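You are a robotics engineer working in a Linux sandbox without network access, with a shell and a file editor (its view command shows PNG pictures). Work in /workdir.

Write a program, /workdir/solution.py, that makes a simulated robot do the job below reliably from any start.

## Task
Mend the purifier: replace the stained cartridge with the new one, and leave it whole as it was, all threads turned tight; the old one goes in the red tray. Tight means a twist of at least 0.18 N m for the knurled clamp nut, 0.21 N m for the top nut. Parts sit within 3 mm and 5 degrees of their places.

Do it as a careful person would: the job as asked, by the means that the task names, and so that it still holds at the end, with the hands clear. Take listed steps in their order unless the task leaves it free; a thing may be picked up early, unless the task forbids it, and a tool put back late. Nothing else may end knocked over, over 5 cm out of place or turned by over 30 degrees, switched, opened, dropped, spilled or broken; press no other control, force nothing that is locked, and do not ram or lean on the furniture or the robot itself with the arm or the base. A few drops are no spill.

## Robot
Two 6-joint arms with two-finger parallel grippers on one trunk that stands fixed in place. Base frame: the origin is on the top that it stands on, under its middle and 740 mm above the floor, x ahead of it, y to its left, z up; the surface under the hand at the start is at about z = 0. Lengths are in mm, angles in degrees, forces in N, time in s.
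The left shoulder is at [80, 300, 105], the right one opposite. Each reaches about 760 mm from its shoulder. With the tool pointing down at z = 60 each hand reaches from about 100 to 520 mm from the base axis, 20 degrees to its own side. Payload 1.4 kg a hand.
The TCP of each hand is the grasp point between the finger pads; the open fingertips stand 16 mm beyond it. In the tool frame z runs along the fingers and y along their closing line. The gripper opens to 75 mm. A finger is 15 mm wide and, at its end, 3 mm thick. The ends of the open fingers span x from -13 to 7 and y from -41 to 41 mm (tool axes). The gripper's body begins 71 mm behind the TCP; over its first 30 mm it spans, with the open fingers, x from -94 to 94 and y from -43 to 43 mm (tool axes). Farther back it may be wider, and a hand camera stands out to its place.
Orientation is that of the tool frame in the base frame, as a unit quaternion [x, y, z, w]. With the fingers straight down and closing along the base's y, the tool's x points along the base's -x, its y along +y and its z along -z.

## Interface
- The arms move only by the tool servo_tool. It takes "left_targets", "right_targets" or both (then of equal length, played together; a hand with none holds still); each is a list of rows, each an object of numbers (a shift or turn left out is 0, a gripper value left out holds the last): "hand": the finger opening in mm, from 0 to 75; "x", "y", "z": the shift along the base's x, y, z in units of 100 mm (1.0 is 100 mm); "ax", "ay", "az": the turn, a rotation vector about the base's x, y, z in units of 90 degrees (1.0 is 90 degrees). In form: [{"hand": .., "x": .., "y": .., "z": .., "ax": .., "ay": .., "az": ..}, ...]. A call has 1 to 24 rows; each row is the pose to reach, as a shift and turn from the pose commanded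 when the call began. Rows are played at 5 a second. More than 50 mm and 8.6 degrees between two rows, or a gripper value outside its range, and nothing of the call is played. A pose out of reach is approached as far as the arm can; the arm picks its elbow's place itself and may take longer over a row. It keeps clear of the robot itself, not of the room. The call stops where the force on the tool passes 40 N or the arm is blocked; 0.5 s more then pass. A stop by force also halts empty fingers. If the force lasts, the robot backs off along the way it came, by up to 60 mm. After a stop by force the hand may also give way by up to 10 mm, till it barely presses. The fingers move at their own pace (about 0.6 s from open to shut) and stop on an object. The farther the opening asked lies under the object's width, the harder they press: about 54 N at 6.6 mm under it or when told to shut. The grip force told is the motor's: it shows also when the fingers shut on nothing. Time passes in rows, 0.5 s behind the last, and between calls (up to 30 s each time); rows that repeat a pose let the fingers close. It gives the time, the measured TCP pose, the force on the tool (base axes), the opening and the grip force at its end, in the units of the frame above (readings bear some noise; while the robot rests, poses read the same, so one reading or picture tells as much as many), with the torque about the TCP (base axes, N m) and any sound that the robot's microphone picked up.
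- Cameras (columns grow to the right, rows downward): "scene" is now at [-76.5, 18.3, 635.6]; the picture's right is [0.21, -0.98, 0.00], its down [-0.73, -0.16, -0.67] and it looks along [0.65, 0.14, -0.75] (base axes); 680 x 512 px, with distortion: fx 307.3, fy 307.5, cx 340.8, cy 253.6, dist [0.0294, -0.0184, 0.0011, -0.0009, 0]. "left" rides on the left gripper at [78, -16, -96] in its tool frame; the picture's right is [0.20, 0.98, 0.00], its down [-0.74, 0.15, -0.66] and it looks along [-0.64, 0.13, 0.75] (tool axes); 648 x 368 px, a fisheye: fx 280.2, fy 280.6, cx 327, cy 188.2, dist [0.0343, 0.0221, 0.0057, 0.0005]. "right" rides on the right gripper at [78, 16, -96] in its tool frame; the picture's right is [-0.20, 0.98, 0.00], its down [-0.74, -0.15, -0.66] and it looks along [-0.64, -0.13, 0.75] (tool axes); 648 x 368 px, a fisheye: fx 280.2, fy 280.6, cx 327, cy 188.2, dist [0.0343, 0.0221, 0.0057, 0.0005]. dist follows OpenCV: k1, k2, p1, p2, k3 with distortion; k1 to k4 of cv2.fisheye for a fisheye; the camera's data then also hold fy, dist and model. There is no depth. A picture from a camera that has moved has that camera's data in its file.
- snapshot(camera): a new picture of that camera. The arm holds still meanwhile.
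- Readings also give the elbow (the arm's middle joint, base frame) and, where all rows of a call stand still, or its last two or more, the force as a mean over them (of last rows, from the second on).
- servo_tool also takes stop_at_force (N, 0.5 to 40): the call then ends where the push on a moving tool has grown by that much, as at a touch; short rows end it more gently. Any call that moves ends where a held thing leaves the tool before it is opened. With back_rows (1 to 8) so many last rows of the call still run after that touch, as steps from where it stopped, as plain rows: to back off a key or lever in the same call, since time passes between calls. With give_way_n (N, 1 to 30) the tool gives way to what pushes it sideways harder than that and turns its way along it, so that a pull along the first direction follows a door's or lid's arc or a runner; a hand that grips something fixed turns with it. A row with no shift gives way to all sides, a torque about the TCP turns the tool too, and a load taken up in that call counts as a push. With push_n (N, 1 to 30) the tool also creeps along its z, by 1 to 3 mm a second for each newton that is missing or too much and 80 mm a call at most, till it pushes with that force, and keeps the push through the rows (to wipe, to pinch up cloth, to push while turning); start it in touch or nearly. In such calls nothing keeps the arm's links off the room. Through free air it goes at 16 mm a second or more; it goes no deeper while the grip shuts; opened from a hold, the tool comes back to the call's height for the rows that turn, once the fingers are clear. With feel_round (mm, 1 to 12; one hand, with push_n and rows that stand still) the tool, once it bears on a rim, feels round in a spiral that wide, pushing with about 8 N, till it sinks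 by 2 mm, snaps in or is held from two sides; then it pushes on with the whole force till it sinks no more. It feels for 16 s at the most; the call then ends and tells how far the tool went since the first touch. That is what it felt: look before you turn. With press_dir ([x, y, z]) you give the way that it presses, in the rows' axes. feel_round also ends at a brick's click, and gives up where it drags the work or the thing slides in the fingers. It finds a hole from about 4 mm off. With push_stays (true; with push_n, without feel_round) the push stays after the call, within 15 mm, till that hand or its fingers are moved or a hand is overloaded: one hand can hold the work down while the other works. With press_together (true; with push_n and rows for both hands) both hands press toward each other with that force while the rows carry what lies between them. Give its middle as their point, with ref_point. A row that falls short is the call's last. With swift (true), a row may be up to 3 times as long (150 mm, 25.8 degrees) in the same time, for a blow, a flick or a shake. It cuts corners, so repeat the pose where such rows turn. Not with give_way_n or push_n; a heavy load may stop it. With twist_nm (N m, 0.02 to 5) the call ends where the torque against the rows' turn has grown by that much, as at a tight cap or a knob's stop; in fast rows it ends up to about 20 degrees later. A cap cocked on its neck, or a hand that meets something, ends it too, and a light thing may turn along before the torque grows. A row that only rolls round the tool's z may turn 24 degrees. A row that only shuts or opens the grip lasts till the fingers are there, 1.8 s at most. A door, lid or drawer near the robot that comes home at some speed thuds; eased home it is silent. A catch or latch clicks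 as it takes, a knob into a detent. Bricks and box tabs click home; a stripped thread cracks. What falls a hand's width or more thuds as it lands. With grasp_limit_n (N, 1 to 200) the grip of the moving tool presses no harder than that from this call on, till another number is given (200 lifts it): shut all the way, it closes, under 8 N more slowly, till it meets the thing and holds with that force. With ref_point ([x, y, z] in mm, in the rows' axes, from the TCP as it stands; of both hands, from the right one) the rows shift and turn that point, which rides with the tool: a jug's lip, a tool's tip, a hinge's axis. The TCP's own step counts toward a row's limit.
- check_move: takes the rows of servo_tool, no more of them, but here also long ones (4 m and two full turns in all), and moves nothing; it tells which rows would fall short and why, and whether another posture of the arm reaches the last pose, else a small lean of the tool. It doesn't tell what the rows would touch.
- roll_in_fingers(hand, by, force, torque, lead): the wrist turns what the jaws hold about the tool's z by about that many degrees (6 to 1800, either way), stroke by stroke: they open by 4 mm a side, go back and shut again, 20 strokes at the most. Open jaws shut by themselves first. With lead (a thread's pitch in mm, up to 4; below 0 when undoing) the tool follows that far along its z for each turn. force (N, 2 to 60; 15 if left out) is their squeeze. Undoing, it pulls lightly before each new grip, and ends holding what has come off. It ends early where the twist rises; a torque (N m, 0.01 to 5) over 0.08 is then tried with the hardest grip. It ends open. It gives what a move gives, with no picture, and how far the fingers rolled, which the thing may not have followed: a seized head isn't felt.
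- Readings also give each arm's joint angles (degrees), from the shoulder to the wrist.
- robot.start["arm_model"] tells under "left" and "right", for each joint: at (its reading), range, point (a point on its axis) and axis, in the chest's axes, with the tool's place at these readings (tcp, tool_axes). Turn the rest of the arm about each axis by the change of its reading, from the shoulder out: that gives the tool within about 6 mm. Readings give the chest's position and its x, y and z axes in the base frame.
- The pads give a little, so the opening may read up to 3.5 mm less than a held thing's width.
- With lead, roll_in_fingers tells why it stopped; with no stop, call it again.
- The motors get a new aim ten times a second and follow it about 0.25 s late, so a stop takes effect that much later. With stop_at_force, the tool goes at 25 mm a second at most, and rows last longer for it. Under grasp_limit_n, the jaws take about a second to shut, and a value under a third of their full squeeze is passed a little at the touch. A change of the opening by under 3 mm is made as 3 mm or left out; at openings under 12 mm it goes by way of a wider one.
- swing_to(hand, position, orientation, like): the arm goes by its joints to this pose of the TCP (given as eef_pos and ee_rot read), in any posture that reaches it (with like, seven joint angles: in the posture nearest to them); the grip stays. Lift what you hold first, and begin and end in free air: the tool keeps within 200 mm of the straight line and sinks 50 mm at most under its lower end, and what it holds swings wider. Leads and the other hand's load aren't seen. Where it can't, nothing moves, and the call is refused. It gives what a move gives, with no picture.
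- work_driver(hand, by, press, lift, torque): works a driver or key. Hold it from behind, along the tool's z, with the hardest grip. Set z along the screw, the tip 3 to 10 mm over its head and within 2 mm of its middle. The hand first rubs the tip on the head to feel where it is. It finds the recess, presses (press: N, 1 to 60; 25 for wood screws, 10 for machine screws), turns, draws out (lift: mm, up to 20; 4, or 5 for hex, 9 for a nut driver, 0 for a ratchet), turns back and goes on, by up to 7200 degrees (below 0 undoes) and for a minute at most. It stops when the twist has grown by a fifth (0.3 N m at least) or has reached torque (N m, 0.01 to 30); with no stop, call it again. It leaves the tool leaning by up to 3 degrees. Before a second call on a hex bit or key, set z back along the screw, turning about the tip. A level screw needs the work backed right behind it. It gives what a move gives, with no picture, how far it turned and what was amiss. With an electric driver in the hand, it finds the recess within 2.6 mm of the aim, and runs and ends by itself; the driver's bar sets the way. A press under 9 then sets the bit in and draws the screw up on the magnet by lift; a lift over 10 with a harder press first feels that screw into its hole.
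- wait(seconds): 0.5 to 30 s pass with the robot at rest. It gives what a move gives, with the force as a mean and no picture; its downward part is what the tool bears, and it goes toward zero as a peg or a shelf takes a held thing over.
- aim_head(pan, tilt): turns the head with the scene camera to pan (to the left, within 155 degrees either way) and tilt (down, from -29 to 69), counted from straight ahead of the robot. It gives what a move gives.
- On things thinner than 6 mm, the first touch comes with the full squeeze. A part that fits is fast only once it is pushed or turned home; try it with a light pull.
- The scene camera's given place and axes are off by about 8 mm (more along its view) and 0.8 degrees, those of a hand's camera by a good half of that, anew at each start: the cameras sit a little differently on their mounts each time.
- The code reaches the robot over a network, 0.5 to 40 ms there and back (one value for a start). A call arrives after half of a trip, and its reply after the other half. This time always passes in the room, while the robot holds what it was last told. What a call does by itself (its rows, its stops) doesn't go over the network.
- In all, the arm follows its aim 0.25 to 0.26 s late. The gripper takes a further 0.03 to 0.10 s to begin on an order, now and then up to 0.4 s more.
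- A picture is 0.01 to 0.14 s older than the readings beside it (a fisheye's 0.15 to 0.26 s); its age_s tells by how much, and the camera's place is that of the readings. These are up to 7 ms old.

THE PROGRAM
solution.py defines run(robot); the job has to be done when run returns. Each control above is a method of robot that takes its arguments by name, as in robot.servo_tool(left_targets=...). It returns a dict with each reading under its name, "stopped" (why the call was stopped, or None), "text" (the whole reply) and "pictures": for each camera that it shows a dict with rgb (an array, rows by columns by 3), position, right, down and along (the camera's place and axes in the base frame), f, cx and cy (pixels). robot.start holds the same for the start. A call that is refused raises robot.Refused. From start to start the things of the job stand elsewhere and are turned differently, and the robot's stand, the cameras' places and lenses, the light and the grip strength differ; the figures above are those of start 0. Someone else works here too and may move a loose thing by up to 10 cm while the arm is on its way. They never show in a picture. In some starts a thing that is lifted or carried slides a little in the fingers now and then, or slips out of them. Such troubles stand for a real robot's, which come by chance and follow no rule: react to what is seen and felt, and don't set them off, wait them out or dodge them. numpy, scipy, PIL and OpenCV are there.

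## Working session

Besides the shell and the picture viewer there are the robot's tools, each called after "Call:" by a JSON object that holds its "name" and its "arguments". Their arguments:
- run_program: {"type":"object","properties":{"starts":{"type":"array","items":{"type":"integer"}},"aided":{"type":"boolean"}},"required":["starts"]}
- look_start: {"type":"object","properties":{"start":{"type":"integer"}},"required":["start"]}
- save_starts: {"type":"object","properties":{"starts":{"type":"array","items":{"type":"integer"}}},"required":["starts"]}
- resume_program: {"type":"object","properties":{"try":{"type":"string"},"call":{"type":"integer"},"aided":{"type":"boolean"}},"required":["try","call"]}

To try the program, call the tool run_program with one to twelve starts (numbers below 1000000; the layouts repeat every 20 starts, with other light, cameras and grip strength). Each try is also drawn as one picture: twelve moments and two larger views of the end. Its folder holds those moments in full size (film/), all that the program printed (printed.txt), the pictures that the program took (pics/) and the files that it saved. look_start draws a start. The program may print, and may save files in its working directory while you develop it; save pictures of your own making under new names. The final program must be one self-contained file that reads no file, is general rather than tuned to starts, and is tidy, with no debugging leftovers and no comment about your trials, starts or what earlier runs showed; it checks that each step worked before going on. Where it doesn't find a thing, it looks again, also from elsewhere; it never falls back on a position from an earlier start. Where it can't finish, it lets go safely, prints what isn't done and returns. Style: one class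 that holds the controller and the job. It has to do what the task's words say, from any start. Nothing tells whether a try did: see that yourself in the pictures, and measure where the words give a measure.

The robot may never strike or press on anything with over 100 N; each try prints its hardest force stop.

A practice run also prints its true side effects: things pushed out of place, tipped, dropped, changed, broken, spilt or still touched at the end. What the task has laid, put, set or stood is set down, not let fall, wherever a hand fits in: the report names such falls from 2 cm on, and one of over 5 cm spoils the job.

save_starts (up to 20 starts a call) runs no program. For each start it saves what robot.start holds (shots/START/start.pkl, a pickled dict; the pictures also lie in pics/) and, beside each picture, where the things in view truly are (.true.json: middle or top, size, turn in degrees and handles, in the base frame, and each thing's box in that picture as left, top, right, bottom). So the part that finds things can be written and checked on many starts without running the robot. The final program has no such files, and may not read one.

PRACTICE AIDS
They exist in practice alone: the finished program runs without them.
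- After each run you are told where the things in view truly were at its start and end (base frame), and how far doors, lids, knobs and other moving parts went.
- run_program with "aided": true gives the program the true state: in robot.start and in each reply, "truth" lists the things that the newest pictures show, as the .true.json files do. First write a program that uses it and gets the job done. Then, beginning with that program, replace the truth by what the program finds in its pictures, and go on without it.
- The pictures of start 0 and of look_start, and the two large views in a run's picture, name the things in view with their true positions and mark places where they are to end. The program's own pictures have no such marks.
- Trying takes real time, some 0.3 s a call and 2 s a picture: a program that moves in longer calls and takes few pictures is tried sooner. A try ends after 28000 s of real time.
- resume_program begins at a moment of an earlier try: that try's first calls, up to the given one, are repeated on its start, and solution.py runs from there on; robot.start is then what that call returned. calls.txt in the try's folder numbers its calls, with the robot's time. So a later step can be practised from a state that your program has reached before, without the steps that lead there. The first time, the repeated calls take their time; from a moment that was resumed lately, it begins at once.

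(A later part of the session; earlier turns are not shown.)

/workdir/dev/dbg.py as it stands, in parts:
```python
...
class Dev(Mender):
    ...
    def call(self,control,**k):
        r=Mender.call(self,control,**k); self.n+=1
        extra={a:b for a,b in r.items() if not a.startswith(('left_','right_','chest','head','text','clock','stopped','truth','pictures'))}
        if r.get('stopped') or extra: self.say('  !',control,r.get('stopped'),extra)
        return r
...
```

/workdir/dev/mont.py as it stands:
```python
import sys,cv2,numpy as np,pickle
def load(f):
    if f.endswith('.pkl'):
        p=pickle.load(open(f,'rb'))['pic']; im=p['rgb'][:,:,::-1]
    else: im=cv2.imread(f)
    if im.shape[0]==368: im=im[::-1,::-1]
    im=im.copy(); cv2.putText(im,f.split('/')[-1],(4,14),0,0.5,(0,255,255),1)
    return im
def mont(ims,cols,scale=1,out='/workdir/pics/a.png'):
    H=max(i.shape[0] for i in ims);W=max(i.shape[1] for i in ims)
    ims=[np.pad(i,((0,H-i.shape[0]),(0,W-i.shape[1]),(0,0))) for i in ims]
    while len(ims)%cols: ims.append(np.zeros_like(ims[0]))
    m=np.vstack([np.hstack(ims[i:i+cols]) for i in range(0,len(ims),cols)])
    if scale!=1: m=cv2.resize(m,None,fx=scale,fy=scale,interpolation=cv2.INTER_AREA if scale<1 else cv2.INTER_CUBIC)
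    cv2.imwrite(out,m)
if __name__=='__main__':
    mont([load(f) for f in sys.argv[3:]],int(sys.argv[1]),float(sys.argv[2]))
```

```bash
cd /workdir; ls -la --time-style=full-iso runs/011_start0/{log.txt,v3.pkl,film.png} runs/011_start11/{log.txt,film.png} 2>&1 | cut -c30-; cat runs/011_start11/log.txt; python - <<'E'
import pickle,numpy as np
np.set_printoptions(precision=0,suppress=True)
o=pickle.load(open('runs/011_start0/check.pkl','rb'))
print(o[0][5]); print(o[-1][5])
for r,z,off,p,q,rep in o:
    if 'short' in rep['text'] and not rep['text'].startswith(o[-1][5]['text'][:30]): print(r,z,off,p,q,end=' | ')
E
```

```text
tart0/v3.pkl': No such file or directory
570 1970-01-01 00:00:00.000000000 +0000 runs/011_start0/film.png
779 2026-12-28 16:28:44.521826157 +0000 runs/011_start0/log.txt
571 1970-01-01 00:00:00.000000000 +0000 runs/011_start11/film.png
971 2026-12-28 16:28:50.786549142 +0000 runs/011_start11/log.txt
[2 t2]   ! servo_tool None {"left joints allow a turn about the tool's z of": [120.0, -120.0]}
[3 t4]   ! servo_tool None {"left joints allow a turn about the tool's z of": [120.0, -120.0]}
[4 t5]   ! servo_tool None {"left joints allow a turn about the tool's z of": [120.0, -120.0]}
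[5 t5]   ! snapshot None {'taken': ''}
[6 t6]   ! servo_tool None {"left joints allow a turn about the tool's z of": [120.0, -120.0]}
[7 t6]   ! snapshot None {'taken': ''}
[8 t7]   ! servo_tool None {"left joints allow a turn about the tool's z of": [120.0, -120.0]}
[9 t7]   ! snapshot None {'taken': ''}
[10 t8]   ! servo_tool None {"right joints allow a turn about the tool's z of": [120.0, -120.0]}
[11 t10]   ! servo_tool None {"right joints allow a turn about the tool's z of": [120.0, -120.0]}
[12 t11]   ! servo_tool None {"right joints allow a turn about the tool's z of": [120.0, -120.0]}
[13 t11]   ! snapshot None {'taken': ''}
[14 t12]   ! servo_tool None {"right joints allow a turn about the tool's z of": [120.0, -120.0]}
[15 t12]   ! snapshot None {'taken': ''}
[16 t13]   ! servo_tool None {"right joints allow a turn about the tool's z of": [120.0, -120.0]}
[17 t13]   ! snapshot None {'taken': ''}
[18 t13]   ! snapshot None {'taken': ''}
[19 t13]   ! snapshot None {'taken': ''}
[20 t17]   ! servo_tool None {"left joints allow a turn about the tool's z of": [70.0, -180.0]}
[21 t17]   ! snapshot None {'taken': ''}
[21 t17]   sight left True [-6.4 -0.6  2.6] [ 0.6 -0.  -0.4] s0.82 n148
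[22 t21]   ! servo_tool None {"left joints allow a turn about the tool's z of": [120.0, -120.0]}
[23 t21]   ! snapshot None {'taken': ''}
[23 t21]   sight left False [0. 0. 0.] [ 0. -0. -0.] s0.00 n0
[24 t24]   ! servo_tool None {"right joints allow a turn about the tool's z of": [180.0, -70.0]}
[25 t24]   ! snapshot None {'taken': ''}
[25 t24]   sight right True [-9.8 -8.9  2.5] [-0.4 -0.3 -1. ] s0.85 n151
[26 t28]   ! servo_tool None {"right joints allow a turn about the tool's z of": [120.0, -120.0]}
[27 t28]   ! snapshot None {'taken': ''}
[27 t28]   sight right False [0. 0. 0.] [-0. -0.  0.] s0.00 n0
[27 t28]   spot tray False  []
[27 t28]   spot tray False  ['0.50/0.98', '0.31/0.14']
[27 t28]   spot tray False  []
[27 t28]   spot tray False  ['0.46/0.23', '0.34/0.10']
[27 t28]   spot tray True [ 246.4 -199.     0. ] ['0.94/0.69', '0.94/0.69']
[27 t28]   spot new cartridge False   ['0.32/0.27', '0.32/0.28', '0.25/0.25', '0.18/0.29']
[27 t28]   spot new cartridge True [257.4 291.8  37. ] [0. 0. 1.] ['0.76/0.80', '0.36/0.43', '0.32/0.37', '0.16/0.40']
[27 t28] checkpoint survey
[27 t28] purifier [130.3  93.9   0. ] tray [ 246.4 -199.     0. ] new [257.4 291.8  37. ] spots 580 wall 50.63
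[27 t28] left [ 2.1 -3.4 -4.1] [ 0.1 -0.2 -0.2  0.7  0.4 -0.4 -0.1 -0.1  0.  -0.  -0.1 -0.1 -0.3  0.   0.1  0.  -4.3 -2.6  0.6  0. ]
[27 t28] right [ 9.3 -1.2 -9.2] [-0.1 -0.3 -0.1  0.4  0.5  0.3 -0.1 -0.1  0.  -0.   0.   0.1 -0.2  0.   0.   0.  -7.2 -6.5  0.3 -0.5]
{'stopped': None, 'text': "left hand would fall short: row 1 (row 1: the arm would meet the robot's body; short by 163.0 mm and 36.0 degrees; no clear posture reaches the last pose from here; it does with the tool turned by [29.0, -5.0, 8.0] degrees about the base axes)", 'left hand would fall short': "row 1 (row 1: the arm would meet the robot's body; short by 163.0 mm and 36.0 degrees; no clear posture reaches the last pose from here; it does with the tool turned by [29.0, -5.0, 8.0] degrees about the base axes)", 'truth': [{'name': 'purifier foot', 'centre': [288.0, 121.0, 72.0], 'size': [160.0, 110.0, 144.0], 'yaw': -60.0, 'tilt': 0, 'foot_top_z': [0.0, 144.0]}, {'name': 'new cartridge', 'centre': [345.0, 313.0, 43.0], 'size': [42.0, 42.0, 70.0], 'yaw': 16.0, 'tilt': 0, 'foot_top_z': [8.0, 78.0]}, {'name': 'purifier housing', 'centre': [282.0, 131.0, 79.0], 'size': [58.0, 58.0, 110.0], 'yaw': -60.0, 'tilt': 0, 'foot_top_z': [24.0, 134.0]}, {'name': 'top nut', 'centre': [282.0, 131.0, 143.0], 'size': [32.0, 32.0, 18.0], 'yaw': -60.0, 'tilt': 0, 'foot_top_z': [134.0, 152.0]}, {'name': 'scrap', 'top': [306.0, -109.0, 4.0], 'size': [124.0, 104.0], 'yaw': -112.0}, {'name': 'spare board', 'centre': [310.0, 340.0, 10.0], 'size': [90.0, 90.0, 20.0], 'yaw': -90.0, 'tilt': 0, 'foot_top_z': [0.0, 20.0]}, {'name': 'red tray', 'centre': [306.0, -109.0, 15.0], 'size': [130.0, 110.0, 30.0], 'yaw': -112.0, 'tilt': 0, 'foot_top_z': [0.0, 30.0]}, {'name': 'purifier leaflet', 'centre': [584.0, 268.0, 133.0], 'size': [420.0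, 193.0, 265.0], 'yaw': -92.0, 'tilt': 0, 'foot_top_z': [0.0, 265.0]}]}
{'stopped': None, 'text': 'every row is in reach', 'every row is in reach': '', 'truth': [{'name': 'purifier foot', 'centre': [288.0, 121.0, 72.0], 'size': [160.0, 110.0, 144.0], 'yaw': -60.0, 'tilt': 0, 'foot_top_z': [0.0, 144.0]}, {'name': 'new cartridge', 'centre': [345.0, 313.0, 43.0], 'size': [42.0, 42.0, 70.0], 'yaw': 16.0, 'tilt': 0, 'foot_top_z': [8.0, 78.0]}, {'name': 'purifier housing', 'centre': [282.0, 131.0, 79.0], 'size': [58.0, 58.0, 110.0], 'yaw': -60.0, 'tilt': 0, 'foot_top_z': [24.0, 134.0]}, {'name': 'top nut', 'centre': [282.0, 131.0, 143.0], 'size': [32.0, 32.0, 18.0], 'yaw': -60.0, 'tilt': 0, 'foot_top_z': [134.0, 152.0]}, {'name': 'scrap', 'top': [306.0, -109.0, 4.0], 'size': [124.0, 104.0], 'yaw': -112.0}, {'name': 'spare board', 'centre': [310.0, 340.0, 10.0], 'size': [90.0, 90.0, 20.0], 'yaw': -90.0, 'tilt': 0, 'foot_top_z': [0.0, 20.0]}, {'name': 'red tray', 'centre': [306.0, -109.0, 15.0], 'size': [130.0, 110.0, 30.0], 'yaw': -112.0, 'tilt': 0, 'foot_top_z': [0.0, 30.0]}, {'name': 'purifier leaflet', 'centre': [584.0, 268.0, 133.0], 'size': [420.0, 193.0, 265.0], 'yaw': -92.0, 'tilt': 0, 'foot_top_z': [0.0, 265.0]}]}
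150 12 0 20 [ 63. -42. 156.  43.  92.   7.] | 150 12 0 35 [ 67. -66. 165.  44.  95.   9.] | 150 12 60 20 [ 71. -32. 152.  52. 109.  73.] | 150 12 -60 20 [ 55. -34. 153.  50.  72. -60.] | 150 12 -60 35 [ 35. -36. 156.  53.  55. -80.] | 150 80 0 20 [ 63. -43. 141.  60.  92.   7.] | 150 80 0 35 [ 67. -61. 149.  56.  95.   9.] | 175 12 0 20 [ 63. -33. 154.  38.  91.   6.] | 175 12 0 35 [ 65. -55. 164.  34.  93.   7.] | 175 12 -60 35 [ 39. -29. 154.  47.  55. -75.] | 175 80 0 20 [ 63. -36. 139.  55.  91.   6.] | 175 80 0 35 [ 65. -54. 148.  49.  93.   7.] | 200 12 0 20 [ 62. -26. 150.  34.  91.   5.] | 200 12 0 35 [ 63. -45. 162.  26.  93.   6.] | 200 80 0 35 [ 63. -47. 147.  43.  93.   6.] | 225 12 0 20 [ 61. -19. 146.  31.  91.   5.] | 225 12 0 35 [ 62. -35. 159.  19.  92.   5.] | 225 80 0 35 [ 62. -39. 145.  38.  92.   5.] | 250 12 0 35 [ 62. -27. 156.  14.  92.   5.] | 
```

```bash
cd /workdir/dev; sed -i "s/'stopped','truth','pictures'))}/'stopped','truth','pictures','taken','left joints','right joints'))}/" dbg.py; python mont.py 3 1 ../runs/011_start11/v{19,21,23,25,27}.pkl ../runs/011_start0/v23.pkl
```

```text
(no output)
```

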